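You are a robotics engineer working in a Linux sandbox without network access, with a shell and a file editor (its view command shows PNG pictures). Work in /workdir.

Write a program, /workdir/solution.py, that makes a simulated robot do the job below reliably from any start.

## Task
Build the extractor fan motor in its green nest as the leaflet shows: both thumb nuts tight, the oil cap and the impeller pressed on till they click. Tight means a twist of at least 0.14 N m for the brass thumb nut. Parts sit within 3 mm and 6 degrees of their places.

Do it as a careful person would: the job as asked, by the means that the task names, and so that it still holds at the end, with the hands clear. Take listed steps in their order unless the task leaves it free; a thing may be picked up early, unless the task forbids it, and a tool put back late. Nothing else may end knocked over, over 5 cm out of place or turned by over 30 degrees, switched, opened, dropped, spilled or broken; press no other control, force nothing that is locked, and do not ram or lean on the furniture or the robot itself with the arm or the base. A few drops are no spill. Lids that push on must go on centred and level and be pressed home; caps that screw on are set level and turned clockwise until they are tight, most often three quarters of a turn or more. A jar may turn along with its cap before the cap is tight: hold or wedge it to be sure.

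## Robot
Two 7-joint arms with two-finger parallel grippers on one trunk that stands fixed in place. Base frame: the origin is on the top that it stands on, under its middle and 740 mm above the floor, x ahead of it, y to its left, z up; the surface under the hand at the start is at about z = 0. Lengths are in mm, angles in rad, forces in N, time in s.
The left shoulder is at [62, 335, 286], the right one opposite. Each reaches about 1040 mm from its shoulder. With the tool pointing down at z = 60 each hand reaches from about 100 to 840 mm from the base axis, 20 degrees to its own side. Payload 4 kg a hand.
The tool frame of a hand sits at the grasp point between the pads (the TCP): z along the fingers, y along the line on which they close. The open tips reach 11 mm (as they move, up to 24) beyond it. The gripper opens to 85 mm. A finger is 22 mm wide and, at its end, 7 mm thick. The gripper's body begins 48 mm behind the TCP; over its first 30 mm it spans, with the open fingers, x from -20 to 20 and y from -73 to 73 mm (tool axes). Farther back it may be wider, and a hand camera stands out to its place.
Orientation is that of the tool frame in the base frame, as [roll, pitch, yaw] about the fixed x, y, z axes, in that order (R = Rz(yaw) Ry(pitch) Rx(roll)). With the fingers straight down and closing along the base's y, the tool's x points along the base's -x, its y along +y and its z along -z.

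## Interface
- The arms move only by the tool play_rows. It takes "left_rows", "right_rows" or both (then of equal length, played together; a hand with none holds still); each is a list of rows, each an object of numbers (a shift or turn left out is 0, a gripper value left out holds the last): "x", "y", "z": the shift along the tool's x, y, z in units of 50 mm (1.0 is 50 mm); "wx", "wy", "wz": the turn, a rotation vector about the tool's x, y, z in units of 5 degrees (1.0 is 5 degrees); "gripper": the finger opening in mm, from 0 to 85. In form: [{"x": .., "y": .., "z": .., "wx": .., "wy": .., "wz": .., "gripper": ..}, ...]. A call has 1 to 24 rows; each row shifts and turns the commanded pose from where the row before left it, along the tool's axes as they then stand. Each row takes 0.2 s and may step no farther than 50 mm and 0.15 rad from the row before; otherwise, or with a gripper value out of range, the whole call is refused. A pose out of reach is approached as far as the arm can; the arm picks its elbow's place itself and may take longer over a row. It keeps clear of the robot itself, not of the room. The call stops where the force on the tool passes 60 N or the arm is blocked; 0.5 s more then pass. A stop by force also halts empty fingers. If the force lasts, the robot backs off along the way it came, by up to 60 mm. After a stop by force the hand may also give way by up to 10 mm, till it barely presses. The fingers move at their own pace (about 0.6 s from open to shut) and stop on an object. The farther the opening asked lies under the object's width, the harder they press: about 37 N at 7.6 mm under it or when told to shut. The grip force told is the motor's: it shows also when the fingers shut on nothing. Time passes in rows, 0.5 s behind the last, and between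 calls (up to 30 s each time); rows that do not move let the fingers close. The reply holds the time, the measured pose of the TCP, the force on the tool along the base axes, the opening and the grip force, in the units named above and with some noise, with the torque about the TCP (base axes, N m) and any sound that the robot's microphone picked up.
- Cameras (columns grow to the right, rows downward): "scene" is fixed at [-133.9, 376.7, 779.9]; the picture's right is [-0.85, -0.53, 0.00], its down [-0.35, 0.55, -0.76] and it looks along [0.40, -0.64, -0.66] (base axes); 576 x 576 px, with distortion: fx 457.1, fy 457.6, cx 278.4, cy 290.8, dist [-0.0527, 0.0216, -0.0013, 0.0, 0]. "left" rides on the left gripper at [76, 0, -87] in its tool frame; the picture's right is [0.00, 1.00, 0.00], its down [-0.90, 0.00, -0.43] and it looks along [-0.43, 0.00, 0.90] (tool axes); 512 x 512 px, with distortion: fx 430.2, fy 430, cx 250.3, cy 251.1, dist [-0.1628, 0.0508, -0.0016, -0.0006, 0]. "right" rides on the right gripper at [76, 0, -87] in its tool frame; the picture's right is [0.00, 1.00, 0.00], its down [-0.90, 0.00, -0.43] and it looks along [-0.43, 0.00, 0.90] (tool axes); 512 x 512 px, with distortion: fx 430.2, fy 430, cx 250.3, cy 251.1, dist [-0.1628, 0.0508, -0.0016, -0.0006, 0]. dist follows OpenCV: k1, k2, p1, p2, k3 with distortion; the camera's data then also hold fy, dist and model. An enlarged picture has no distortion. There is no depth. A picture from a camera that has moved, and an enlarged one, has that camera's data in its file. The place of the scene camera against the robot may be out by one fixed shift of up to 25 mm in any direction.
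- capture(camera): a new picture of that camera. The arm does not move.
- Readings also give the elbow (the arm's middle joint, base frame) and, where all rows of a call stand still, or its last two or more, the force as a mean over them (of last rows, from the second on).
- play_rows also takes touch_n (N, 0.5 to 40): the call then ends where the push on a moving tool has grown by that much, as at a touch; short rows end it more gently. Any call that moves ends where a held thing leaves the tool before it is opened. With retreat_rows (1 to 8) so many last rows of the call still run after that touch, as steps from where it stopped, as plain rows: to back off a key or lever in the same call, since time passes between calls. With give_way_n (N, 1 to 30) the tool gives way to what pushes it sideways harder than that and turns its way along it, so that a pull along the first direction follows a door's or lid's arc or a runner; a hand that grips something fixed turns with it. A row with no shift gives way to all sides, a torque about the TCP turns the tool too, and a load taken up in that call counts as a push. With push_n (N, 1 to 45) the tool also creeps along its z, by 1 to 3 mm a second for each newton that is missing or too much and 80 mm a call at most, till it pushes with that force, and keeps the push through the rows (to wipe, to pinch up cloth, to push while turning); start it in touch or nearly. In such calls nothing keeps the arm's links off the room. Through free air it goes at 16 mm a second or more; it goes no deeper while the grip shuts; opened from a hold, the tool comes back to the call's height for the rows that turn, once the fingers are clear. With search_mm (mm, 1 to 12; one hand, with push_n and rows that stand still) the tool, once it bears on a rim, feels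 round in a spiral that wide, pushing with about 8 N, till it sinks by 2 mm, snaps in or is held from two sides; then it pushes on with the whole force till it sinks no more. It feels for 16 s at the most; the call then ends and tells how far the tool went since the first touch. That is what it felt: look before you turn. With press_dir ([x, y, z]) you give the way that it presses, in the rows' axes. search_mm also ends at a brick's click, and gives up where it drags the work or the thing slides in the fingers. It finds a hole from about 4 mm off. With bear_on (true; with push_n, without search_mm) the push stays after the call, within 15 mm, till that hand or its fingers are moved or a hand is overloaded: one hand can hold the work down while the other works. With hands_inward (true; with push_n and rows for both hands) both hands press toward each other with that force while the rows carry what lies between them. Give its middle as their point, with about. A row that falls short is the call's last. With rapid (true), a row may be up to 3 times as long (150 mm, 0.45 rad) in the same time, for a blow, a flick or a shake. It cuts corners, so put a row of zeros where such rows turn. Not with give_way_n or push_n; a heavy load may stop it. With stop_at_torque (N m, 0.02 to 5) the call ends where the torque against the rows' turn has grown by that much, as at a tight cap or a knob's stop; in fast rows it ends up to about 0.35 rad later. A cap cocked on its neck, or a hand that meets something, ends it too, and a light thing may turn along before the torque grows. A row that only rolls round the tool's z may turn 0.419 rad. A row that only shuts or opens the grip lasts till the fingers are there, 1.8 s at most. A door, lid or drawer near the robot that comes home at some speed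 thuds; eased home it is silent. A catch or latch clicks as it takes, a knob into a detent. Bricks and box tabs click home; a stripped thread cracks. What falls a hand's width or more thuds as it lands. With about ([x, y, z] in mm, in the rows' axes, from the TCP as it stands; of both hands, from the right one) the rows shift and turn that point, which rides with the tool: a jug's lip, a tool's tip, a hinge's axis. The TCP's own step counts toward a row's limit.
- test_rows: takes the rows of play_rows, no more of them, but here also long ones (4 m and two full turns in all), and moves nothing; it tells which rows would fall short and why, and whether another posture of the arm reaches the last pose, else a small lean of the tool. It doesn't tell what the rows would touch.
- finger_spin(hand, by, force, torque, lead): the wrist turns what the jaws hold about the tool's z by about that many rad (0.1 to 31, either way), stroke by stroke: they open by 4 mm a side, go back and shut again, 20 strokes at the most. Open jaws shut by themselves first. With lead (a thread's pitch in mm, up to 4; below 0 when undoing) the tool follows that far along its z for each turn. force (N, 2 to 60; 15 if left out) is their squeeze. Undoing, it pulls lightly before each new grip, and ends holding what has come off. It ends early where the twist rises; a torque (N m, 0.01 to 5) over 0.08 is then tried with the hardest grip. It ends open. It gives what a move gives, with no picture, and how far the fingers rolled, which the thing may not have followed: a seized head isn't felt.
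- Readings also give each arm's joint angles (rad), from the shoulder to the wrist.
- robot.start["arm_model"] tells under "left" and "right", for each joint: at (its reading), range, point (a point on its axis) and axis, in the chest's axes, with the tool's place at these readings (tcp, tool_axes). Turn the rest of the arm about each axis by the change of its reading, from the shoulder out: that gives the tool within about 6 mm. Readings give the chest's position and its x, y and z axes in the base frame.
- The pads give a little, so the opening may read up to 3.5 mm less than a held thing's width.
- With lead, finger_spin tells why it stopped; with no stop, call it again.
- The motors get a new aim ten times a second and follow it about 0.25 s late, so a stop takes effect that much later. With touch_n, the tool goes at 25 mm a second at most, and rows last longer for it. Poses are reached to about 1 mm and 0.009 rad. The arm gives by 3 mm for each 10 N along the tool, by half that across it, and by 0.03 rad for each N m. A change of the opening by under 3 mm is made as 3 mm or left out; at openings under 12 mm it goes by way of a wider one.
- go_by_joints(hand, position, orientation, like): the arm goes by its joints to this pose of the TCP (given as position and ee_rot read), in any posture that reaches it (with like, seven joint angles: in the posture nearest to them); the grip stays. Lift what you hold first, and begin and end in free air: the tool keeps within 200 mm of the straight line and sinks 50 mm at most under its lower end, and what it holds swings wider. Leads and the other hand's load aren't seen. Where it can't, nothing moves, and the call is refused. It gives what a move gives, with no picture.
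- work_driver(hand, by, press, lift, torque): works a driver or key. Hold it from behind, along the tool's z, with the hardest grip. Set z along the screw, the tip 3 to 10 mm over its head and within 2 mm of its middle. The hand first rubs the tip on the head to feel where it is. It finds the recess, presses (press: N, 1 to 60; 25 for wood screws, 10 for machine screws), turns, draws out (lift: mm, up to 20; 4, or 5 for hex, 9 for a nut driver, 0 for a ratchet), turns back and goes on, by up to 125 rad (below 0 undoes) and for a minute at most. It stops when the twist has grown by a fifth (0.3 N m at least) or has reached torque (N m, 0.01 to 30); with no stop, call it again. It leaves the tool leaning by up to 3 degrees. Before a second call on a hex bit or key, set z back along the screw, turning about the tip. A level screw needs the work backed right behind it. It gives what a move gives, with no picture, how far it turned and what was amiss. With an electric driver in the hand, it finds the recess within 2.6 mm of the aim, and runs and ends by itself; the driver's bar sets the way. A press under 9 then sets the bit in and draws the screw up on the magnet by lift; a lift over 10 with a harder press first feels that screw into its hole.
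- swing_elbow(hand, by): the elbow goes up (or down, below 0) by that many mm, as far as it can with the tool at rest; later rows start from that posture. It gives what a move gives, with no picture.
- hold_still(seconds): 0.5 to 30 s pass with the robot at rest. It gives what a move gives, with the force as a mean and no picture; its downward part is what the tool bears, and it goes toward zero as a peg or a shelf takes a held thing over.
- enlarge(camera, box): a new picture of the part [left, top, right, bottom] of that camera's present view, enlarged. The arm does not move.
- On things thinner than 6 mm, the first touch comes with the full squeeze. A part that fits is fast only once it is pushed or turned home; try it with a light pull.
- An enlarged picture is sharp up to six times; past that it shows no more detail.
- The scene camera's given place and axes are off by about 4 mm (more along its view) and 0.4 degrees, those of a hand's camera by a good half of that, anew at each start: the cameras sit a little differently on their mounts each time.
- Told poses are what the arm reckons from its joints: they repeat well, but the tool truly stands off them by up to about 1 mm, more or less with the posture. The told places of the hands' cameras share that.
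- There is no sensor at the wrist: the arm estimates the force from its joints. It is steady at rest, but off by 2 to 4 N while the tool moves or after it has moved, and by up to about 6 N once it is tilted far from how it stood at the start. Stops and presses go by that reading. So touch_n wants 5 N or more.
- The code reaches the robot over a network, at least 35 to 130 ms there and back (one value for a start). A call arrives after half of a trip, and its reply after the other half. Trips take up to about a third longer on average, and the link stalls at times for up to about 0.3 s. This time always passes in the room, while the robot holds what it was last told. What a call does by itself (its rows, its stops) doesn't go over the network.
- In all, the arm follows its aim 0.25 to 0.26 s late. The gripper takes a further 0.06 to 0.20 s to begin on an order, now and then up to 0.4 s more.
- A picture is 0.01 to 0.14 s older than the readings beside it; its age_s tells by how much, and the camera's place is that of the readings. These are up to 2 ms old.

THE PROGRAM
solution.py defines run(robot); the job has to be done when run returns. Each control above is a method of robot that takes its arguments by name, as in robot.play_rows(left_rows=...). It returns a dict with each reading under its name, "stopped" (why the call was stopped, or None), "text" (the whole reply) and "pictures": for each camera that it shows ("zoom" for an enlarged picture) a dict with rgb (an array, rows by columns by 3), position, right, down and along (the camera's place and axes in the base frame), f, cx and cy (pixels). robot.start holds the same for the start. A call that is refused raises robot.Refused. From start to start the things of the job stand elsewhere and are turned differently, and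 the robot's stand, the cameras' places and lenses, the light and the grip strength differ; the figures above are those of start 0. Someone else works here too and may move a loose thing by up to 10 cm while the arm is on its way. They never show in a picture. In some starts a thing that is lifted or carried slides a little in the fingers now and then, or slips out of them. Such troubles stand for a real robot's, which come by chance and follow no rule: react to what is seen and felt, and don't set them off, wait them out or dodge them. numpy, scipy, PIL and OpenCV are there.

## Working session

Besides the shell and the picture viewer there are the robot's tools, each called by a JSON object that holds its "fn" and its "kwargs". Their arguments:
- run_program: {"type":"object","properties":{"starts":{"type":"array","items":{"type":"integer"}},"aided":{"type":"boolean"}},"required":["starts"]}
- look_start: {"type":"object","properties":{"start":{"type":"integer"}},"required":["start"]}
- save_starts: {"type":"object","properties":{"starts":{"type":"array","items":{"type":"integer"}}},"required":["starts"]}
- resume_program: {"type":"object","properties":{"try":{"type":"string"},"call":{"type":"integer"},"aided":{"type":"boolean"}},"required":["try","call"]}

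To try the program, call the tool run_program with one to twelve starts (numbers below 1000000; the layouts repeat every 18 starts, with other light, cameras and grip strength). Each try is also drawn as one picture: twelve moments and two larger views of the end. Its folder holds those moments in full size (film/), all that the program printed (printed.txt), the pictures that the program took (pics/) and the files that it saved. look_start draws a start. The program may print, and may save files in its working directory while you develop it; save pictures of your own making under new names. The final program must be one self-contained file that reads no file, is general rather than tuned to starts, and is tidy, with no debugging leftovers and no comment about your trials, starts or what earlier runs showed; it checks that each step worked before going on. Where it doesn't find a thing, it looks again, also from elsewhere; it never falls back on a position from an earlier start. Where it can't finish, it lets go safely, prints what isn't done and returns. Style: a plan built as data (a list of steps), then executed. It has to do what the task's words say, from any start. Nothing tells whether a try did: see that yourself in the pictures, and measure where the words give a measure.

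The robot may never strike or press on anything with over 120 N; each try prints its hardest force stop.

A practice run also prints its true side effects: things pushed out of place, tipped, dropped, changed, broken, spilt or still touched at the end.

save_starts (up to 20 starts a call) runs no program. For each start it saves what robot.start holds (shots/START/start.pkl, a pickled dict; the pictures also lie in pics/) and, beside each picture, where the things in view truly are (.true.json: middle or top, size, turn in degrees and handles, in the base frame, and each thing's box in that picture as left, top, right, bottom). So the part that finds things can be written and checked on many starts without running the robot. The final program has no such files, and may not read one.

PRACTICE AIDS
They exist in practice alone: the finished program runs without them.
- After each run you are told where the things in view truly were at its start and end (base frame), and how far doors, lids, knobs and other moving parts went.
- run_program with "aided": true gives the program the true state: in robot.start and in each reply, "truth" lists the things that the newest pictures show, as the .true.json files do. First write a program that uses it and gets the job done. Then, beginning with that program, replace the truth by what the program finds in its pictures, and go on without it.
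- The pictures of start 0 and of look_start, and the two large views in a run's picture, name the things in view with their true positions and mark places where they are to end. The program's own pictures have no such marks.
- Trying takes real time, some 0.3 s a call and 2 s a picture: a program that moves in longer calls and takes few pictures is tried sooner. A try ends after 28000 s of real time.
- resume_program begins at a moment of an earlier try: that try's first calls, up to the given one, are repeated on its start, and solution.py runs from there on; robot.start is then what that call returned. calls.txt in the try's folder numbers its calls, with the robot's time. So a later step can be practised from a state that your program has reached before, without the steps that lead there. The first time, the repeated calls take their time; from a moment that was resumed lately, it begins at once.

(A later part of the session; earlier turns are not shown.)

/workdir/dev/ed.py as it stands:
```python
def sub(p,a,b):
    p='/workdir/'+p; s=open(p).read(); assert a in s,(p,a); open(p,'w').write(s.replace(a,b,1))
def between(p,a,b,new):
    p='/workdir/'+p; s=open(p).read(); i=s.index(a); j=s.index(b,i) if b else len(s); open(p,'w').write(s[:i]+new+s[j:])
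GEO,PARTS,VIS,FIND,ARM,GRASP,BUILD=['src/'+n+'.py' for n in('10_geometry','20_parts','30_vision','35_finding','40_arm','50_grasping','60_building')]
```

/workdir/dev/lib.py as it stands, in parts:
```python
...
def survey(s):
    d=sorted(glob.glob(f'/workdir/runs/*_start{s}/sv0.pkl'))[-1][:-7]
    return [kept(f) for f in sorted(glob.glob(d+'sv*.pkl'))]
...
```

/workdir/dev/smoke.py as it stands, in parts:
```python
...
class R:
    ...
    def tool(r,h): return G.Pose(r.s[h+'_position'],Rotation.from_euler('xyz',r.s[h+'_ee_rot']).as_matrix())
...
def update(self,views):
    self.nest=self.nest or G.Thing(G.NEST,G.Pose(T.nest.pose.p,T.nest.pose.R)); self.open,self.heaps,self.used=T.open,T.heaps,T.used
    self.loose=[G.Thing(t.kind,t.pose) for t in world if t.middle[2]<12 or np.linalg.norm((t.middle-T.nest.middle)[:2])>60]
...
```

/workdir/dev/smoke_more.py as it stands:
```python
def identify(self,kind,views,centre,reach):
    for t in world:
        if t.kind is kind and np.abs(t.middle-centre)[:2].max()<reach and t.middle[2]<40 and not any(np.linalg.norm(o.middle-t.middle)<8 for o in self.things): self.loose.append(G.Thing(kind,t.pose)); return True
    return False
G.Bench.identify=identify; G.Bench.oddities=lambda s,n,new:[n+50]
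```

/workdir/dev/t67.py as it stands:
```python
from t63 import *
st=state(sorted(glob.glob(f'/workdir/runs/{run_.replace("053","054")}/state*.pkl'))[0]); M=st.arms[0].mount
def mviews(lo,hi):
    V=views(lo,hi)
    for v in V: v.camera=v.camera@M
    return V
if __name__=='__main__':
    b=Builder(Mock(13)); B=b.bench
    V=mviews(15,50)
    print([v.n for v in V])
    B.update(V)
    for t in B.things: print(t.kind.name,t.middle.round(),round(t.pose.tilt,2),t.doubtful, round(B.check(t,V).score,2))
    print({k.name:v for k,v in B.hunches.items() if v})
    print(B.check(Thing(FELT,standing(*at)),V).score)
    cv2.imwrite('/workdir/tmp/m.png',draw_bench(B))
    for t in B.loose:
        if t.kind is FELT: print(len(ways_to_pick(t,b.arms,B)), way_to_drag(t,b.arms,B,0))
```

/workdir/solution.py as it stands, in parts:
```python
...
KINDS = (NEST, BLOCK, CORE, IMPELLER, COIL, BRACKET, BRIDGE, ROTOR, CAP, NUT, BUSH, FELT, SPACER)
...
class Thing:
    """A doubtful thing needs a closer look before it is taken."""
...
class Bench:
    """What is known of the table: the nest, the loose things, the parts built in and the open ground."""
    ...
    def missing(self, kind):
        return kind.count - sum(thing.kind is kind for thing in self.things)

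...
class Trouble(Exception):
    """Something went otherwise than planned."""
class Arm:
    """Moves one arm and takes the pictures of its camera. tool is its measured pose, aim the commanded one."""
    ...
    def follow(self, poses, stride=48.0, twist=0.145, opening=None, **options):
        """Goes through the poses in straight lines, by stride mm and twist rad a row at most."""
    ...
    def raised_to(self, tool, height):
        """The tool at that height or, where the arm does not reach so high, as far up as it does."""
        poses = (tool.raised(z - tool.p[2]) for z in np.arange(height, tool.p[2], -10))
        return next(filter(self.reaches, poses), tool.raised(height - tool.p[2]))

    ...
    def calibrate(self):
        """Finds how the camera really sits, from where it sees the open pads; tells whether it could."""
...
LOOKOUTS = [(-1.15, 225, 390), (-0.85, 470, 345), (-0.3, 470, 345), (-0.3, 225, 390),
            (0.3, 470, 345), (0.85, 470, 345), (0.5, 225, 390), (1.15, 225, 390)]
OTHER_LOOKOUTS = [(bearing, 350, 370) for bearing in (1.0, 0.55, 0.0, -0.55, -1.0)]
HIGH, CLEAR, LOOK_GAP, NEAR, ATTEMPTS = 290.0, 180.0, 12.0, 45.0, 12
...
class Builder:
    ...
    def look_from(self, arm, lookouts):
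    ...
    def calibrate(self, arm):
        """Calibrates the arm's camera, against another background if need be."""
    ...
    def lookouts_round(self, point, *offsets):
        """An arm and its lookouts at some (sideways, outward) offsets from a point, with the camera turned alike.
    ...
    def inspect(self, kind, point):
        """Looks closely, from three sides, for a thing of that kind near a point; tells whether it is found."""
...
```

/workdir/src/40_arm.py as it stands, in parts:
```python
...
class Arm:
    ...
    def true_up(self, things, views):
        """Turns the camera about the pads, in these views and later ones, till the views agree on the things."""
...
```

View /workdir/tmp/m.png

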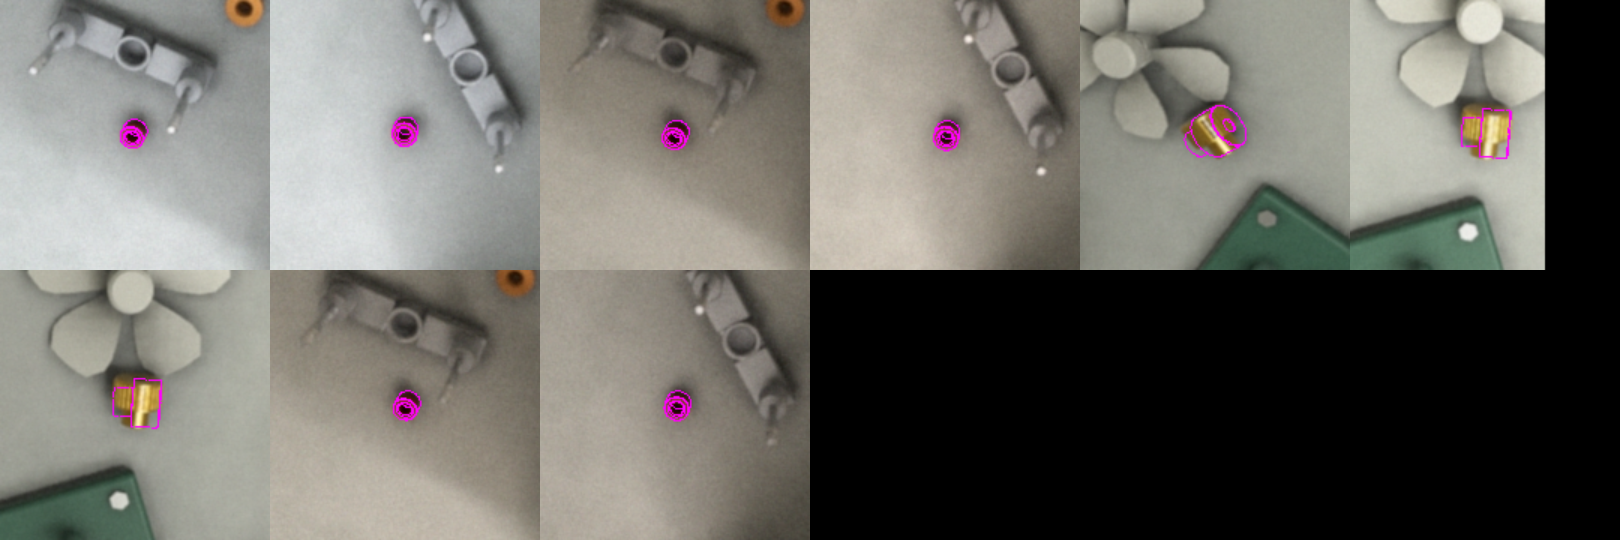

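```bash
cd /workdir/dev; cat > x.py <<'E'
from ed import *
between(BUILD,'''    def prepare(self):''','''    def lookouts_round(''','''    def survey(self):
        """Looks over the table till the nest is found; what stands there also serves to true the camera up."""
        views = []
        for lookouts in (LOOKOUTS, OTHER_LOOKOUTS):
            views += self.look_from(self.arms[0], lookouts)
            sketch = Bench(self.bench.posts)
            sketch.update(views)
            self.arms[0].true_up([thing for thing in sketch.things if not thing.doubtful], views)
            self.bench.update(views)
            if self.bench.nest:
                return self.bench.nest
        raise Trouble('the nest is not to be seen')

    def prepare(self):
        """Calibrates the cameras, surveys the table and looks closely where a part showed only faintly."""
        for arm in reversed(self.arms):
            arm.follow([arm.raised_to(arm.tool, max(arm.tool.p[2], HIGH + 45))])
            self.calibrate(arm)
        self.placed['nest'] = self.survey()
        for kind in KINDS:
            for place in self.bench.hunches[kind][:2]:
                if self.bench.missing(kind):
                    with suppress(Trouble):
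                        self.inspect(kind, place)

''')
E
python3 x.py; cd ..
cat src/*.py > solution.py; awk 'length>120' src/*.py; cat dev/smoke.py | head -70
```

```text
"""Runs solution.py against a kinematic mock whose vision is faked: catches Python errors in the logic. smoke.py LAYOUT SEED [DROP]"""
import sys,os,runpy,types
sys.path.insert(0,'/workdir/dev'); import lib
from lib import np,Rotation,turn,load,math
os.makedirs('/workdir/tmp/smoke',exist_ok=True); os.chdir('/workdir/tmp/smoke')
G=types.ModuleType('sol'); sys.modules['sol']=G; exec(compile(open('/workdir/solution.py').read(),'solution.py','exec'),G.__dict__)
s=int(sys.argv[1]); rng=np.random.default_rng(int(sys.argv[2])); DROP=float(sys.argv[3]) if len(sys.argv)>3 else 0.0
T=lib.true_builder(s).bench; K={k.name:k for k in G.KINDS}; B=[None]; world=[G.Thing(K[t.kind.name],G.Pose(t.pose.p,t.pose.R)) for t in T.loose]
class R:
    class Refused(Exception): pass
    def __init__(r):
        r.start=load(f'/workdir/shots/{s%18}/start.pkl'); r.s={k:v for k,v in r.start.items() if k not in('pictures','arm_model')}; r.held=None; r.s['text']=''
    def tool(r,h): return G.Pose(r.s[h+'_position'],Rotation.from_euler('xyz',r.s[h+'_ee_rot']).as_matrix())
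    def play_rows(r,left_rows=None,right_rows=None,**o):
        h,rows=('left',left_rows) if left_rows else ('right',right_rows); P=r.tool(h); out={'stopped':None}; assert 1<=len(rows)<=24
        for w in rows:
            d=np.array([w.get(k,0) for k in 'xyz'])*50; q=np.radians([5*w.get(k,0) for k in('wx','wy','wz')]); assert np.linalg.norm(d)<=50.01 and np.linalg.norm(q)<(.419 if not q[:2].any() and not d.any() else .15)
            P=P@G.Pose(d,turn(q))
            if r.held: r.held[0].pose=P@r.held[1]
            if 'gripper' in w:
                g=w['gripper']; r.held=None; r.s[h+'_grip_width']=g
                c=[(np.linalg.norm(P.inverse()(t.pose(gr.point))-[0,0,G.tip_reach(gr.width)-gr.bite])+abs(g-gr.shut),t,gr) for t in world for gr in t.kind.grips if g<gr.width-1 and (abs(P.R[:,1]@t.pose.R[:,2])<.4 if gr.across is None else abs(P.R[:,1]@t.pose.R@gr.across)>.9)]
                c=min(c,key=lambda x:x[0],default=(99,))
                if c[0]<14: _,t,gr=c; r.held=(t,P.inverse()@t.pose); r.s[h+'_grip_width']=gr.width-.3; r.g=g
            if r.held and not o and np.linalg.norm(d)>1 and rng.random()<DROP:
                t=r.held[0]; t.pose=G.standing(*(t.middle[:2] if np.linalg.norm((t.middle-T.nest.middle)[:2])>110 else B[0].bench.free_spots(t.middle,None)[0][:2]),0,rng.uniform(0,6))@t.kind.resting(rng.choice(t.kind.rests)*(t.kind is not G.IMPELLER)); r.held=None; r.s[h+'_grip_width']=r.g; out['stopped']='            the held thing left'; break
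        if 'touch_n' in o and r.held: P=P.raised(3 if r.held[0].pose.p[2]>5 else 1); r.held[0].pose=P@r.held[1]
        if o.get('push_n',0)>(15 if rng.random()<.5 else 20): out['heard']='snap'
        r.s[h+'_position']=list(P.p); r.s[h+'_ee_rot']=list(Rotation.from_matrix(P.R).as_euler('xyz'))
        if B[0]: a=[a for a in B[0].arms if a.side==h][0]; j=list(r.s[h+'_joint angles']); j[2]=0; j[6]=-a.outward*a.posture(P)[5]; r.s[h+'_joint angles']=j
        return {**r.s,**out}
    def enlarge(r,camera,box):
        c=r.tool(camera)@lib.CAM0; return {'pictures':{'zoom':dict(rgb=np.zeros((512,512,3),np.uint8),position=c.p,right=c.R[:,0],down=c.R[:,1],along=c.R[:,2],f=430,cx=256,cy=256)}}
    def hold_still(r,seconds): return dict(r.s)
    def go_by_joints(r,hand,position,orientation,like):
        r.s[hand+'_position']=position; r.s[hand+'_ee_rot']=orientation; r.s[hand+'_joint angles']=like; return {**r.s,'stopped':None}
    def swing_elbow(r,hand,by): return dict(r.s)
    def finger_spin(r,hand,**k): return {**r.s,'stopped':'            the twist rose'}
def fit(bodies,pose,views,*a,**k):
    shape=bodies if isinstance(bodies,G.Shape) else bodies[0][0]
    if shape in(G.NEST.shape,G.SHAFT_END) or not any(shape is k.shape for k in G.KINDS) or not isinstance(bodies,G.Shape) and len(bodies)>1: return G.Fit(pose,.8)
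    near=[t for t in world if t.kind.shape is shape and np.linalg.norm(t.middle-pose(shape.middle))<10]
    return G.Fit(pose,.8 if near else .1)
def update(self,views):
    self.nest=self.nest or G.Thing(G.NEST,G.Pose(T.nest.pose.p,T.nest.pose.R)); self.open,self.heaps,self.used=T.open,T.heaps,T.used
    self.loose=[G.Thing(t.kind,t.pose) for t in world if t.middle[2]<12 or np.linalg.norm((t.middle-T.nest.middle)[:2])>60]
G.fit=fit; G.Bench.update=update; G.Thing.has_its_colour=lambda *a:True; G.Arm.calibrate=lambda s:True
init=G.Builder.__init__
def __init__(self,robot): init(self,robot); B[0]=self
G.Builder.__init__=__init__
if 'checkpoint' in G.__dict__: G.checkpoint=lambda *a:None
if 'LAST' in G.__dict__: G.LAST=13
if os.path.exists('/workdir/dev/smoke_more.py'): exec(open('/workdir/dev/smoke_more.py').read())
G.run(R())
if os.path.exists('log.txt'): os.system('grep -A14 "Traceback" log.txt | tail -14; grep "!!" log.txt | cut -c1-110 | tail -8')
```

```bash
cd /workdir/dev; OMP_NUM_THREADS=1 python3 t69.py 053_start1039 "(303,-318)" | cut -c1-150
```

```text
449 none [ 596. -135.    0.]
466 none [ 617. -489.    0.]
490 none [ 619. -481.    0.]
514 none [ 618. -481.    0.]
543 none [ 624. -373.    0.]
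552 none [ 641. -205.    0.]
561 none [ 621. -154.    0.]
570 none [ 619. -442.    0.]
596 none [ 639. -493.    0.]
628 none [ 630. -290.    0.]
657 none [ 648. -431.    0.]
680 none [ 609. -149.    0.]
704 none [ 648. -437.    0.]
727 none [ 608. -151.    0.]
756 none [ 644. -393.    0.]
true [ 302.62 -315.58    4.87] score 0.38 side 0.18 per [0.78 0.68 0.66] bare [1.   0.98 0.97] tilt 0.10 low 0.0 col TrueTraceback (most recent call last):
  File "/workdir/dev/t69.py", line 28, in <module>
    cv2.imwrite('/workdir/tmp/m.png',np.vstack([np.hstack(ims[i:i+7]) for i in range(0,len(ims),7)]))
                                     ~~~~~~~~~^^^^^^^^^^^^^^^^^^^^^^^^^^^^^^^^^^^^^^^^^^^^^^^^^^^^^^
    return _nx.concatenate(arrs, 0, dtype=dtype, casting=casting)
           ~~~~~~~~~~~~~~~^^^^^^^^^^^^^^^^^^^^^^^^^^^^^^^^^^^^^^^
ValueError: need at least one array to concatenate
```

```bash
cd /workdir; rm -f tmp/smoke/log.txt; (OMP_NUM_THREADS=1 timeout 400 python3 dev/smoke.py 1 7 0.01 > tmp/s1.txt 2>&1 &) ; OMP_NUM_THREADS=1 timeout 400 python3 dev/smoke.py 13 3 0.01 2>&1 | tail -8; sleep 5; tail -8 tmp/s1.txt; cp solution.py backup/solution_055.py; cp -r src backup/src_055
```

```text
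rotor: the right arm was stopped:             the held thing left
rotor: the right arm was stopped:             the held thing left
bridge bracket: the right arm was stopped:             the held thing left
impeller: the right arm was stopped:             the held thing left
impeller: the right arm was stopped:             the held thing left
The motor is built.
studded bracket: the right arm was stopped:             the held thing left
studded bracket: the left arm was stopped:             the held thing left
oil cap: the right arm was stopped:             the held thing left
oil cap: the left arm was stopped:             the held thing left
The motor is built.
```

{"fn": "run_program", "kwargs": {"starts": [1050,1051,1052,1053,1054,1055,1056,1057,1058,1059,1060,1061]}}

```text
start 1050: the program ran to its end; ended at 932 s after 535 calls; force stops 0; side effects: none; picture: runs/055_start1050/film.png
truly, at the start (base frame, mm): studded bracket middle [283.0, -88.0, 36.0], turned 68.0 degrees; bronze bush middle [249.0, -376.0, 9.0], turned 117.0 degrees; stator core middle [371.0, -90.0, 8.0], turned -114.0 degrees; field coil middle [205.0, -224.0, 17.0], turned -121.0 degrees; small cage rotor middle [539.0, -158.0, 48.0], turned -35.0 degrees; shaft spacer middle [286.0, -292.0, 5.0], turned -177.0 degrees; bridge bracket middle [386.0, -208.0, 14.0], turned 40.0 degrees; bronze bush middle [120.0, -412.0, 9.0], turned 148.0 degrees; felt oil ring middle [479.0, -353.0, 4.0], turned -178.0 degrees; brass thumb nut middle [355.0, -448.0, 10.0], turned -178.0 degrees; brass thumb nut middle [555.0, -355.0, 10.0], turned -25.0 degrees; oil cap middle [151.0, -352.0, 10.0], turned 103.0 degrees; impeller middle [532.0, -440.0, 12.0], turned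 -167.0 degrees; domed wire guard middle [405.0, 77.0, 30.0], turned -90.0 degrees; centre cap middle [250.0, 20.0, 10.0], turned -90.0 degrees; push-on retainer middle [250.0, 94.0, 8.0], turned -90.0 degrees
truly, at the end (base frame, mm): studded bracket middle [375.0, -305.0, 46.0], turned 90.0 degrees; stator core middle [387.0, -305.0, 44.0], turned -90.0 degrees; field coil middle [416.0, -305.0, 46.0], turned -89.0 degrees; small cage rotor middle [375.0, -305.0, 64.0], turned -49.0 degrees; bridge bracket middle [375.0, -305.0, 65.0], turned 90.0 degrees; brass thumb nut middle [375.0, -337.0, 81.0], turned 66.0 degrees; brass thumb nut middle [375.0, -273.0, 81.0], turned 73.0 degrees; oil cap middle [375.0, -305.0, 88.0], turned 180.0 degrees; impeller middle [373.0, -305.0, 111.0], turned -161.0 degrees; push-on retainer middle [250.0, 141.0, 8.0], turned -90.0 degrees; domed wire guard middle [405.0, 77.0, 30.0], turned -90.0 degrees; push-on retainer middle [250.0, 94.0, 8.0], turned -90.0 degrees
field coil: the right arm was stopped: stopped in row 5 (right hand): the held thing left the tool; the commanded pose is now the measured one
upper bush: the bronze bush is no longer where it was
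The motor is built.

start 1051: the program ran to its end; ended at 829 s after 479 calls; force stops 0; side effects: none; picture: runs/055_start1051/film.png
truly, at the start (base frame, mm): studded bracket middle [247.0, -34.0, 36.0], turned -174.0 degrees; bronze bush middle [154.0, -278.0, 9.0], turned 55.0 degrees; stator core middle [342.0, -164.0, 8.0], turned 44.0 degrees; field coil middle [359.0, -73.0, 17.0], turned 4.0 degrees; small cage rotor middle [245.0, -122.0, 48.0], turned 62.0 degrees; shaft spacer middle [499.0, -304.0, 5.0], turned 114.0 degrees; bridge bracket middle [239.0, -442.0, 14.0], turned 102.0 degrees; bronze bush middle [193.0, -218.0, 9.0], turned -35.0 degrees; felt oil ring middle [462.0, -159.0, 4.0], turned -58.0 degrees; brass thumb nut middle [547.0, -315.0, 10.0], turned -12.0 degrees; brass thumb nut middle [302.0, -293.0, 10.0], turned -37.0 degrees; impeller middle [450.0, -473.0, 12.0], turned 6.0 degrees; domed wire guard middle [405.0, 77.0, 30.0], turned -90.0 degrees; rotor block middle [520.0, -255.0, 10.0], turned -90.0 degrees; chrome trim ring middle [565.0, 60.0, 5.0], turned -90.0 degrees; centre cap middle [250.0, 20.0, 10.0], turned -90.0 degrees
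truly, at the end (base frame, mm): studded bracket middle [375.0, -305.0, 46.0], turned 91.0 degrees; stator core middle [388.0, -305.0, 44.0], turned -89.0 degrees; field coil middle [416.0, -304.0, 46.0], turned -89.0 degrees; small cage rotor middle [375.0, -305.0, 64.0], turned 13.0 degrees; shaft spacer middle [375.0, -305.0, 60.0], turned 36.0 degrees; bridge bracket middle [375.0, -305.0, 65.0], turned 91.0 degrees; felt oil ring middle [375.0, -305.0, 91.0], turned -82.0 degrees; brass thumb nut middle [375.0, -337.0, 81.0], turned -67.0 degrees; brass thumb nut middle [375.0, -273.0, 81.0], turned 23.0 degrees; oil cap middle [375.0, -305.0, 89.0], turned -56.0 degrees; impeller middle [376.0, -304.0, 111.0], turned 54.0 degrees; push-on retainer middle [250.0, 235.0, 8.0], turned -90.0 degrees; push-on retainer middle [250.0, 188.0, 8.0], turned -90.0 degrees; steel clamp disc middle [250.0, 365.0, 6.0], turned -90.0 degrees; push-on retainer middle [250.0, 141.0, 8.0], turned -90.0 degrees; domed wire guard middle [405.0, 77.0, 30.0], turned -90.0 degrees
bridge bracket: the bridge bracket is no longer where it was
The motor is built.

start 1052: the program ran to its end; ended at 791 s after 488 calls; force stops 0; side effects: none; picture: runs/055_start1052/film.png
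truly, at the start (base frame, mm): studded bracket middle [230.0, 25.0, 36.0], turned 94.0 degrees; bronze bush middle [161.0, -101.0, 9.0], turned 169.0 degrees; stator core middle [98.0, -189.0, 8.0], turned -111.0 degrees; field coil middle [460.0, 52.0, 17.0], turned 6.0 degrees; small cage rotor middle [426.0, -12.0, 48.0], turned 71.0 degrees; shaft spacer middle [343.0, 18.0, 5.0], turned -3.0 degrees; bridge bracket middle [203.0, -225.0, 14.0], turned -92.0 degrees; bronze bush middle [311.0, -305.0, 9.0], turned -105.0 degrees; felt oil ring middle [490.0, -347.0, 4.0], turned 140.0 degrees; brass thumb nut middle [226.0, -140.0, 10.0], turned -94.0 degrees; brass thumb nut middle [307.0, -44.0, 10.0], turned 76.0 degrees; oil cap middle [265.0, -185.0, 10.0], turned -88.0 degrees; impeller middle [482.0, -231.0, 12.0], turned -93.0 degrees; extractor motor leaflet middle [652.0, -127.0, 133.0], turned -91.0 degrees; chrome trim ring middle [515.0, 210.0, 5.0], turned -90.0 degrees; rotor block middle [470.0, -105.0, 10.0], turned -90.0 degrees
truly, at the end (base frame, mm): studded bracket middle [325.0, -155.0, 46.0], turned 90.0 degrees; stator core middle [338.0, -155.0, 44.0], turned -89.0 degrees; field coil middle [367.0, -155.0, 46.0], turned -89.0 degrees; small cage rotor middle [325.0, -155.0, 64.0], turned 27.0 degrees; bridge bracket middle [325.0, -155.0, 65.0], turned -89.0 degrees; brass thumb nut middle [325.0, -187.0, 81.0], turned -106.0 degrees; brass thumb nut middle [325.0, -123.0, 81.0], turned 31.0 degrees; oil cap middle [326.0, -155.0, 88.0], turned -3.0 degrees; impeller middle [325.0, -157.0, 111.0], turned -89.0 degrees; domed wire guard middle [355.0, 227.0, 30.0], turned -90.0 degrees; small fan motor middle [511.0, 320.0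, 60.0], turned -90.0 degrees; chrome trim ring middle [515.0, 210.0, 5.0], turned -90.0 degrees; yellow duster middle [471.0, -728.0, 21.0], its own corners [[562.0, -642.0, 1.0], [478.0, -707.0, 2.0], [535.0, -848.0, 1.0], [363.0, -685.0, 1.0]], 25% lying open
second thumb nut: the fingers did not close on the thumb nut as they should
second thumb nut: the right arm was stopped: stopped in row 10 (right hand): the held thing left the tool; the commanded pose is now the measured one
The motor is built.

start 1053: the program ran to its end; ended at 819 s after 478 calls; force stops 0; side effects: none; picture: runs/055_start1053/film.png
truly, at the start (base frame, mm): bronze bush middle [430.0, -21.0, 9.0], turned 151.0 degrees; stator core middle [297.0, 2.0, 8.0], turned 95.0 degrees; field coil middle [381.0, 86.0, 17.0], turned 115.0 degrees; small cage rotor middle [255.0, -253.0, 48.0], turned 0.0 degrees; shaft spacer middle [310.0, -315.0, 5.0], turned -59.0 degrees; bridge bracket middle [184.0, -72.0, 14.0], turned -46.0 degrees; bronze bush middle [396.0, -286.0, 9.0], turned -142.0 degrees; felt oil ring middle [374.0, -27.0, 4.0], turned 75.0 degrees; brass thumb nut middle [147.0, -261.0, 10.0], turned 1.0 degrees; brass thumb nut middle [352.0, -338.0, 10.0], turned -139.0 degrees; oil cap middle [221.0, -330.0, 10.0], turned 4.0 degrees; impeller middle [480.0, -250.0, 12.0], turned -102.0 degrees; rotor block middle [470.0, -105.0, 10.0], turned -90.0 degrees; extractor motor leaflet middle [660.0, -140.0, 133.0], turned -93.0 degrees; yellow duster middle [471.0, -728.0, 21.0], its own corners [[562.0, -642.0, 1.0], [478.0, -707.0, 2.0], [535.0, -848.0, 1.0], [363.0, -685.0, 1.0]], 25% lying open; chrome trim ring middle [515.0, 210.0, 5.0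], turned -90.0 degrees
truly, at the end (base frame, mm): studded bracket middle [325.0, -155.0, 46.0], turned 89.0 degrees; bronze bush middle [325.0, -155.0, 78.0], turned 154.0 degrees; stator core middle [338.0, -154.0, 44.0], turned -90.0 degrees; field coil middle [366.0, -154.0, 46.0], turned -90.0 degrees; small cage rotor middle [325.0, -155.0, 64.0], turned -15.0 degrees; bridge bracket middle [325.0, -155.0, 65.0], turned -90.0 degrees; bronze bush middle [325.0, -155.0, 22.0], turned -93.0 degrees; felt oil ring middle [325.0, -155.0, 91.0], turned 27.0 degrees; brass thumb nut middle [325.0, -123.0, 81.0], turned -28.0 degrees; brass thumb nut middle [325.0, -187.0, 81.0], turned -107.0 degrees; oil cap middle [325.0, -155.0, 89.0], turned 72.0 degrees; impeller middle [325.0, -156.0, 111.0], turned -89.0 degrees; domed wire guard middle [355.0, 227.0, 30.0], turned -90.0 degrees; centre cap middle [200.0, 170.0, 10.0], turned -90.0 degrees; small fan motor middle [511.0, 320.0, 60.0], turned -90.0 degrees; chrome trim ring middle [515.0, 210.0, 5.0], turned -90.0 degrees
The motor is built.

start 1054: the program ran to its end; ended at 777 s after 455 calls; force stops 0; side effects: none; picture: runs/055_start1054/film.png
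truly, at the start (base frame, mm): studded bracket middle [206.0, -378.0, 36.0], turned -143.0 degrees; bronze bush middle [259.0, -567.0, 9.0], turned -14.0 degrees; stator core middle [438.0, -591.0, 8.0], turned 159.0 degrees; field coil middle [417.0, -360.0, 17.0], turned 121.0 degrees; small cage rotor middle [323.0, -365.0, 48.0], turned 5.0 degrees; shaft spacer middle [246.0, -618.0, 5.0], turned 118.0 degrees; bridge bracket middle [45.0, -639.0, 14.0], turned 118.0 degrees; bronze bush middle [210.0, -293.0, 9.0], turned -36.0 degrees; felt oil ring middle [97.0, -547.0, 4.0], turned -23.0 degrees; brass thumb nut middle [511.0, -716.0, 10.0], turned -89.0 degrees; brass thumb nut middle [210.0, -536.0, 10.0], turned 109.0 degrees; oil cap middle [222.0, -713.0, 10.0], turned 141.0 degrees; impeller middle [419.0, -710.0, 12.0], turned -105.0 degrees; domed wire guard middle [355.0, -173.0, 30.0], turned -90.0 degrees; small fan motor middle [512.0, -80.0, 60.0], turned -90.0 degrees; motor shell middle [511.0, 35.0, 20.0], turned -90.0 degrees
truly, at the end (base frame, mm): studded bracket middle [325.0, -555.0, 46.0], turned -90.0 degrees; stator core middle [338.0, -554.0, 44.0], turned -90.0 degrees; field coil middle [366.0, -554.0, 46.0], turned -89.0 degrees; small cage rotor middle [326.0, -555.0, 64.0], turned -11.0 degrees; bridge bracket middle [326.0, -555.0, 65.0], turned 90.0 degrees; brass thumb nut middle [325.0, -523.0, 81.0], turned 64.0 degrees; brass thumb nut middle [325.0, -587.0, 81.0], turned 40.0 degrees; oil cap middle [326.0, -555.0, 88.0], turned 148.0 degrees; impeller middle [326.0, -556.0, 111.0], turned -90.0 degrees; dished wire guard middle [355.0, 283.0, 27.0], turned -90.0 degrees; propeller vane middle [523.0, 255.0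, 18.0], turned 0.0 degrees; vane rack middle [513.0, 255.0, 10.0], turned -90.0 degrees; propeller vane middle [523.0, 180.0, 18.0], turned 0.0 degrees; rotor block middle [470.0, -505.0, 10.0], turned -90.0 degrees
The motor is built.

start 1055: the program ran to its end; ended at 774 s after 470 calls; force stops 0; side effects: none; picture: runs/055_start1055/film.png
truly, at the start (base frame, mm): studded bracket middle [94.0, -226.0, 36.0], turned -51.0 degrees; bronze bush middle [435.0, -236.0, 9.0], turned 114.0 degrees; stator core middle [214.0, -188.0, 8.0], turned -20.0 degrees; field coil middle [327.0, -126.0, 17.0], turned 96.0 degrees; small cage rotor middle [501.0, -551.0, 48.0], turned 34.0 degrees; shaft spacer middle [380.0, -213.0, 5.0], turned -120.0 degrees; bridge bracket middle [178.0, -314.0, 14.0], turned -177.0 degrees; bronze bush middle [218.0, -552.0, 9.0], turned -3.0 degrees; felt oil ring middle [255.0, -316.0, 4.0], turned -36.0 degrees; brass thumb nut middle [257.0, -450.0, 10.0], turned 50.0 degrees; brass thumb nut middle [376.0, -559.0, 10.0], turned 26.0 degrees; oil cap middle [311.0, -192.0, 10.0], turned -68.0 degrees; impeller middle [479.0, -436.0, 12.0], turned -71.0 degrees; domed wire guard middle [355.0, 27.0, 30.0], turned -90.0 degrees; chrome trim ring middle [515.0, 10.0, 5.0], turned -90.0 degrees; small fan motor middle [511.0, 120.0, 60.0], turned -90.0 degrees
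truly, at the end (base frame, mm): studded bracket middle [325.0, -355.0, 46.0], turned -90.0 degrees; bronze bush middle [325.0, -355.0, 22.0], turned 37.0 degrees; stator core middle [338.0, -355.0, 44.0], turned -90.0 degrees; field coil middle [366.0, -356.0, 46.0], turned -90.0 degrees; small cage rotor middle [325.0, -355.0, 64.0], turned 64.0 degrees; shaft spacer middle [325.0, -355.0, 60.0], turned -131.0 degrees; bridge bracket middle [325.0, -355.0, 65.0], turned -90.0 degrees; brass thumb nut middle [325.0, -323.0, 81.0], turned 106.0 degrees; brass thumb nut middle [325.0, -387.0, 81.0], turned -25.0 degrees; oil cap middle [325.0, -355.0, 89.0], turned -152.0 degrees; impeller middle [325.0, -357.0, 111.0], turned -89.0 degrees; steel clamp disc middle [200.0, 315.0, 6.0], turned -90.0 degrees; push-on retainer middle [200.0, 185.0, 8.0], turned -90.0 degrees; propeller hub middle [200.0, 395.0, 7.0], turned -90.0 degrees; push-on retainer middle [200.0, 138.0, 8.0], turned -90.0 degrees; dished wire guard middle [355.0, 483.0, 27.0], turned -90.0 degrees
The motor is built.

start 1056: the program ran to its end; ended at 1075 s after 581 calls; force stops 0; side effects: none; picture: runs/055_start1056/film.png
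truly, at the start (base frame, mm): studded bracket middle [137.0, -11.0, 36.0], turned 11.0 degrees; bronze bush middle [410.0, -312.0, 9.0], turned 6.0 degrees; stator core middle [350.0, -80.0, 8.0], turned 86.0 degrees; field coil middle [442.0, -103.0, 17.0], turned 174.0 degrees; small cage rotor middle [326.0, -306.0, 48.0], turned 91.0 degrees; shaft spacer middle [283.0, -371.0, 5.0], turned 144.0 degrees; bridge bracket middle [141.0, -246.0, 14.0], turned 96.0 degrees; bronze bush middle [310.0, 52.0, 9.0], turned -100.0 degrees; felt oil ring middle [291.0, -265.0, 4.0], turned 76.0 degrees; brass thumb nut middle [284.0, -227.0, 10.0], turned 2.0 degrees; brass thumb nut middle [359.0, -370.0, 10.0], turned -135.0 degrees; oil cap middle [242.0, -136.0, 10.0], turned -65.0 degrees; impeller middle [502.0, -318.0, 12.0], turned -158.0 degrees; domed wire guard middle [405.0, 177.0, 30.0], turned -90.0 degrees; centre cap middle [250.0, 120.0, 10.0], turned -90.0 degrees; rotor block middle [520.0, -155.0, 10.0], turned -90.0 degrees
truly, at the end (base frame, mm): studded bracket middle [375.0, -205.0, 46.0], turned 90.0 degrees; stator core middle [388.0, -204.0, 44.0], turned -90.0 degrees; field coil middle [416.0, -204.0, 46.0], turned -89.0 degrees; small cage rotor middle [375.0, -205.0, 64.0], turned 91.0 degrees; bridge bracket middle [375.0, -205.0, 65.0], turned 90.0 degrees; bronze bush middle [375.0, -205.0, 78.0], turned -100.0 degrees; brass thumb nut middle [375.0, -237.0, 81.0], turned -49.0 degrees; brass thumb nut middle [375.0, -173.0, 81.0], turned -91.0 degrees; oil cap middle [375.0, -205.0, 89.0], turned -47.0 degrees; impeller middle [374.0, -205.0, 111.0], turned -161.0 degrees; push-on retainer middle [250.0, 288.0, 8.0], turned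 -90.0 degrees; domed wire guard middle [405.0, 177.0, 30.0], turned -90.0 degrees; push-on retainer middle [250.0, 241.0, 8.0], turned -90.0 degrees; push-on retainer middle [250.0, 335.0, 8.0], turned -90.0 degrees; push-on retainer middle [250.0, 194.0, 8.0], turned -90.0 degrees; centre cap middle [250.0, 120.0, 10.0], turned -90.0 degrees
studded bracket: the right arm was stopped: stopped in row 13 (right hand): the held thing left the tool; the commanded pose is now the measured one
bridge bracket: the bridge bracket is no longer where it was
The motor is built.

start 1057: the program ran to its end; ended at 850 s after 525 calls; force stops 0; side effects: none; picture: runs/055_start1057/film.png
truly, at the start (base frame, mm): studded bracket middle [200.0, -192.0, 36.0], turned 45.0 degrees; bronze bush middle [463.0, -336.0, 9.0], turned -24.0 degrees; stator core middle [287.0, -84.0, 8.0], turned -9.0 degrees; field coil middle [460.0, -142.0, 17.0], turned -146.0 degrees; small cage rotor middle [529.0, -169.0, 48.0], turned 24.0 degrees; shaft spacer middle [307.0, -279.0, 5.0], turned 95.0 degrees; bridge bracket middle [425.0, -204.0, 14.0], turned 178.0 degrees; bronze bush middle [480.0, -65.0, 9.0], turned 145.0 degrees; felt oil ring middle [303.0, -318.0, 4.0], turned 24.0 degrees; brass thumb nut middle [181.0, -394.0, 10.0], turned -130.0 degrees; brass thumb nut middle [291.0, -382.0, 10.0], turned 60.0 degrees; oil cap middle [240.0, -338.0, 10.0], turned -61.0 degrees; impeller middle [524.0, -440.0, 12.0], turned 177.0 degrees; domed wire guard middle [405.0, 77.0, 30.0], turned -90.0 degrees; chrome trim ring middle [565.0, 60.0, 5.0], turned -90.0 degrees; small fan motor middle [561.0, 170.0, 60.0], turned -90.0 degrees
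truly, at the end (base frame, mm): studded bracket middle [375.0, -305.0, 46.0], turned 89.0 degrees; stator core middle [388.0, -305.0, 44.0], turned -90.0 degrees; field coil middle [416.0, -306.0, 46.0], turned -90.0 degrees; small cage rotor middle [375.0, -305.0, 64.0], turned 7.0 degrees; bridge bracket middle [375.0, -305.0, 65.0], turned -90.0 degrees; bronze bush middle [375.0, -305.0, 78.0], turned 162.0 degrees; brass thumb nut middle [375.0, -337.0, 81.0], turned 155.0 degrees; brass thumb nut middle [375.0, -273.0, 81.0], turned 149.0 degrees; oil cap middle [375.0, -305.0, 89.0], turned -48.0 degrees; impeller middle [373.0, -306.0, 111.0], turned -161.0 degrees; push-on retainer middle [250.0, 141.0, 8.0], turned -90.0 degrees; domed wire guard middle [405.0, 77.0, 30.0], turned -90.0 degrees; push-on retainer middle [250.0, 94.0, 8.0], turned -90.0 degrees
stator core: the right arm was stopped: stopped in row 10 (right hand): the held thing left the tool; the commanded pose is now the measured one
The motor is built.

start 1058: the program ran to its end; ended at 694 s after 425 calls; force stops 0; side effects: none; picture: runs/055_start1058/film.png
truly, at the start (base frame, mm): studded bracket middle [193.0, -346.0, 36.0], turned -41.0 degrees; bronze bush middle [291.0, -135.0, 9.0], turned -47.0 degrees; stator core middle [307.0, 5.0, 8.0], turned 72.0 degrees; field coil middle [186.0, -55.0, 17.0], turned -169.0 degrees; small cage rotor middle [266.0, -225.0, 48.0], turned 153.0 degrees; shaft spacer middle [251.0, -268.0, 5.0], turned 82.0 degrees; bridge bracket middle [171.0, -236.0, 14.0], turned 160.0 degrees; bronze bush middle [404.0, -16.0, 9.0], turned -55.0 degrees; felt oil ring middle [507.0, -260.0, 4.0], turned -17.0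 degrees; brass thumb nut middle [420.0, -360.0, 10.0], turned 143.0 degrees; brass thumb nut middle [509.0, -218.0, 10.0], turned 95.0 degrees; oil cap middle [347.0, -368.0, 10.0], turned -3.0 degrees; impeller middle [486.0, -19.0, 12.0], turned -180.0 degrees; extractor motor leaflet middle [684.0, -134.0, 133.0], turned -85.0 degrees; rotor block middle [520.0, -155.0, 10.0], turned -90.0 degrees; yellow duster middle [521.0, -778.0, 21.0], its own corners [[612.0, -693.0, 1.0], [528.0, -757.0, 2.0], [584.0, -899.0, 1.0], [413.0, -735.0, 1.0]], 25% lying open
truly, at the end (base frame, mm): studded bracket middle [375.0, -205.0, 46.0], turned 91.0 degrees; stator core middle [388.0, -206.0, 44.0], turned -89.0 degrees; field coil middle [416.0, -206.0, 46.0], turned -89.0 degrees; small cage rotor middle [375.0, -206.0, 64.0], turned 124.0 degrees; bridge bracket middle [375.0, -206.0, 65.0], turned -89.0 degrees; bronze bush middle [375.0, -206.0, 78.0], turned -20.0 degrees; felt oil ring middle [375.0, -206.0, 91.0], turned -20.0 degrees; brass thumb nut middle [375.0, -173.0, 81.0], turned 172.0 degrees; brass thumb nut middle [375.0, -237.0, 81.0], turned 60.0 degrees; oil cap middle [375.0, -206.0, 89.0], turned 65.0 degrees; impeller middle [374.0, -206.0, 111.0], turned -161.0 degrees; domed wire guard middle [405.0, 177.0, 30.0], turned -90.0 degrees; push-on retainer middle [250.0, 194.0, 8.0], turned -90.0 degrees; centre cap middle [250.0, 120.0, 10.0], turned -90.0 degrees
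The motor is built.

start 1059: the program ran to its end; ended at 787 s after 464 calls; force stops 0; side effects: none; picture: runs/055_start1059/film.png
truly, at the start (base frame, mm): studded bracket middle [288.0, -51.0, 36.0], turned -7.0 degrees; bronze bush middle [153.0, 73.0, 9.0], turned 53.0 degrees; stator core middle [106.0, -156.0, 8.0], turned -172.0 degrees; field coil middle [405.0, 19.0, 17.0], turned 21.0 degrees; small cage rotor middle [214.0, -131.0, 48.0], turned 0.0 degrees; shaft spacer middle [258.0, -157.0, 5.0], turned 64.0 degrees; bridge bracket middle [125.0, -251.0, 14.0], turned -15.0 degrees; bronze bush middle [242.0, 104.0, 9.0], turned -82.0 degrees; felt oil ring middle [413.0, -144.0, 4.0], turned 159.0 degrees; brass thumb nut middle [350.0, -257.0, 10.0], turned -142.0 degrees; brass thumb nut middle [368.0, -355.0, 10.0], turned 176.0 degrees; oil cap middle [211.0, -268.0, 10.0], turned -87.0 degrees; impeller middle [448.0, -238.0, 12.0], turned -37.0 degrees; yellow duster middle [471.0, -728.0, 21.0], its own corners [[562.0, -643.0, 1.0], [478.0, -707.0, 2.0], [534.0, -849.0, 1.0], [363.0, -685.0, 1.0]], 25% lying open; extractor motor leaflet middle [645.0, -125.0, 133.0], turned -95.0 degrees; rotor block middle [470.0, -105.0, 10.0], turned -90.0 degrees
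truly, at the end (base frame, mm): studded bracket middle [325.0, -155.0, 46.0], turned 90.0 degrees; stator core middle [338.0, -155.0, 44.0], turned -90.0 degrees; field coil middle [367.0, -155.0, 46.0], turned -90.0 degrees; small cage rotor middle [325.0, -155.0, 64.0], turned -30.0 degrees; bridge bracket middle [325.0, -155.0, 65.0], turned -90.0 degrees; felt oil ring middle [325.0, -154.0, 91.0], turned 157.0 degrees; brass thumb nut middle [325.0, -187.0, 81.0], turned -32.0 degrees; brass thumb nut middle [325.0, -123.0, 81.0], turned -80.0 degrees; oil cap middle [326.0, -154.0, 88.0], turned -26.0 degrees; impeller middle [327.0, -155.0, 111.0], turned -17.0 degrees; domed wire guard middle [355.0, 227.0, 30.0], turned -90.0 degrees; push-on retainer middle [200.0, 291.0, 8.0], turned -90.0 degrees; push-on retainer middle [200.0, 244.0, 8.0], turned -90.0 degrees; centre cap middle [200.0, 170.0, 10.0], turned -90.0 degrees; small fan motor middle [511.0, 320.0, 60.0], turned -90.0 degrees; chrome trim ring middle [515.0, 210.0, 5.0], turned -90.0 degrees
The motor is built.

start 1060: the program ran to its end; ended at 763 s after 471 calls; force stops 0; side effects: none; picture: runs/055_start1060/film.png
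truly, at the start (base frame, mm): studded bracket middle [302.0, -135.0, 36.0], turned -134.0 degrees; bronze bush middle [484.0, -199.0, 9.0], turned -94.0 degrees; stator core middle [171.0, -276.0, 8.0], turned -102.0 degrees; field coil middle [297.0, -270.0, 17.0], turned -4.0 degrees; small cage rotor middle [409.0, -491.0, 48.0], turned 56.0 degrees; shaft spacer middle [226.0, -78.0, 5.0], turned 119.0 degrees; bridge bracket middle [292.0, -421.0, 14.0], turned 101.0 degrees; bronze bush middle [551.0, -329.0, 9.0], turned -56.0 degrees; felt oil ring middle [413.0, -177.0, 4.0], turned 45.0 degrees; brass thumb nut middle [307.0, -518.0, 10.0], turned 161.0 degrees; brass thumb nut middle [439.0, -380.0, 11.0], turned 167.0 degrees; oil cap middle [232.0, -355.0, 10.0], turned -155.0 degrees; impeller middle [527.0, -423.0, 12.0], turned -132.0 degrees; chrome trim ring middle [565.0, 60.0, 5.0], turned -90.0 degrees; domed wire guard middle [405.0, 77.0, 30.0], turned -90.0 degrees; small fan motor middle [561.0, 170.0, 60.0], turned -90.0 degrees
truly, at the end (base frame, mm): studded bracket middle [375.0, -305.0, 46.0], turned -91.0 degrees; bronze bush middle [375.0, -305.0, 22.0], turned 17.0 degrees; stator core middle [388.0, -305.0, 44.0], turned -91.0 degrees; field coil middle [417.0, -306.0, 46.0], turned -91.0 degrees; small cage rotor middle [375.0, -305.0, 64.0], turned 81.0 degrees; bridge bracket middle [375.0, -305.0, 65.0], turned 89.0 degrees; felt oil ring middle [376.0, -305.0, 91.0], turned 31.0 degrees; brass thumb nut middle [375.0, -273.0, 81.0], turned -94.0 degrees; brass thumb nut middle [375.0, -337.0, 81.0], turned 98.0 degrees; oil cap middle [375.0, -305.0, 89.0], turned -86.0 degrees; impeller middle [375.0, -307.0, 111.0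], turned -89.0 degrees; push-on retainer middle [250.0, 141.0, 8.0], turned -90.0 degrees; domed wire guard middle [405.0, 77.0, 30.0], turned -90.0 degrees; push-on retainer middle [250.0, 94.0, 8.0], turned -90.0 degrees
oil cap: the oil cap is no longer where it was
The motor is built.

start 1061: the program ran to its end; ended at 766 s after 446 calls; force stops 0; side effects: none; picture: runs/055_start1061/film.png
truly, at the start (base frame, mm): studded bracket middle [210.0, -83.0, 36.0], turned -58.0 degrees; bronze bush middle [390.0, -36.0, 9.0], turned -175.0 degrees; stator core middle [518.0, -49.0, 8.0], turned -24.0 degrees; field coil middle [296.0, 9.0, 17.0], turned -27.0 degrees; small cage rotor middle [493.0, -253.0, 48.0], turned 49.0 degrees; shaft spacer middle [460.0, 29.0, 5.0], turned 73.0 degrees; bridge bracket middle [237.0, -227.0, 14.0], turned -65.0 degrees; bronze bush middle [303.0, -357.0, 9.0], turned 85.0 degrees; felt oil ring middle [373.0, -109.0, 4.0], turned -43.0 degrees; brass thumb nut middle [399.0, -373.0, 10.0], turned 6.0 degrees; brass thumb nut middle [226.0, -332.0, 10.0], turned 74.0 degrees; oil cap middle [169.0, -364.0, 10.0], turned -56.0 degrees; impeller middle [508.0, -347.0, 12.0], turned 96.0 degrees; extractor motor leaflet middle [710.0, -186.0, 133.0], turned -90.0 degrees; rotor block middle [520.0, -155.0, 10.0], turned -90.0 degrees; chrome trim ring middle [565.0, 160.0, 5.0], turned -90.0 degrees
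truly, at the end (base frame, mm): studded bracket middle [375.0, -205.0, 46.0], turned -90.0 degrees; stator core middle [387.0, -205.0, 44.0], turned -90.0 degrees; field coil middle [416.0, -204.0, 46.0], turned -90.0 degrees; small cage rotor middle [375.0, -205.0, 64.0], turned 35.0 degrees; shaft spacer middle [375.0, -205.0, 60.0], turned 85.0 degrees; bridge bracket middle [375.0, -205.0, 65.0], turned -90.0 degrees; brass thumb nut middle [375.0, -237.0, 81.0], turned 38.0 degrees; brass thumb nut middle [375.0, -173.0, 81.0], turned 101.0 degrees; oil cap middle [375.0, -205.0, 89.0], turned -93.0 degrees; impeller middle [374.0, -204.0, 111.0], turned 127.0 degrees; domed wire guard middle [405.0, 177.0, 30.0], turned -90.0 degrees; centre cap middle [250.0, 120.0, 10.0], turned -90.0 degrees; small fan motor middle [561.0, 270.0, 60.0], turned -90.0 degrees
The motor is built.
```

```bash
cd /workdir; ls runs/055_start1050/film | head -20; python3 - <<'E'
import cv2,glob,os,numpy as np
ims=[]
for s in range(1050,1062):
    f=sorted(glob.glob(f'/workdir/runs/055_start{s}/pics/*_zoom.png'),key=lambda f:int(os.path.basename(f).split('_')[0]))[-2]
    im=cv2.resize(cv2.imread(f),(380,380)); cv2.putText(im,str(s),(5,20),0,.7,(0,0,255),2); ims.append(im)
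cv2.imwrite('/workdir/tmp/m.png',np.vstack([np.hstack(ims[i:i+4]) for i in range(0,12,4)]))
E
```

```text
00_0s.png
01_34s.png
02_97s.png
03_132s.png
04_166s.png
05_207s.png
06_302s.png
07_375s.png
08_488s.png
09_605s.png
10_829s.png
11_932s.png
```

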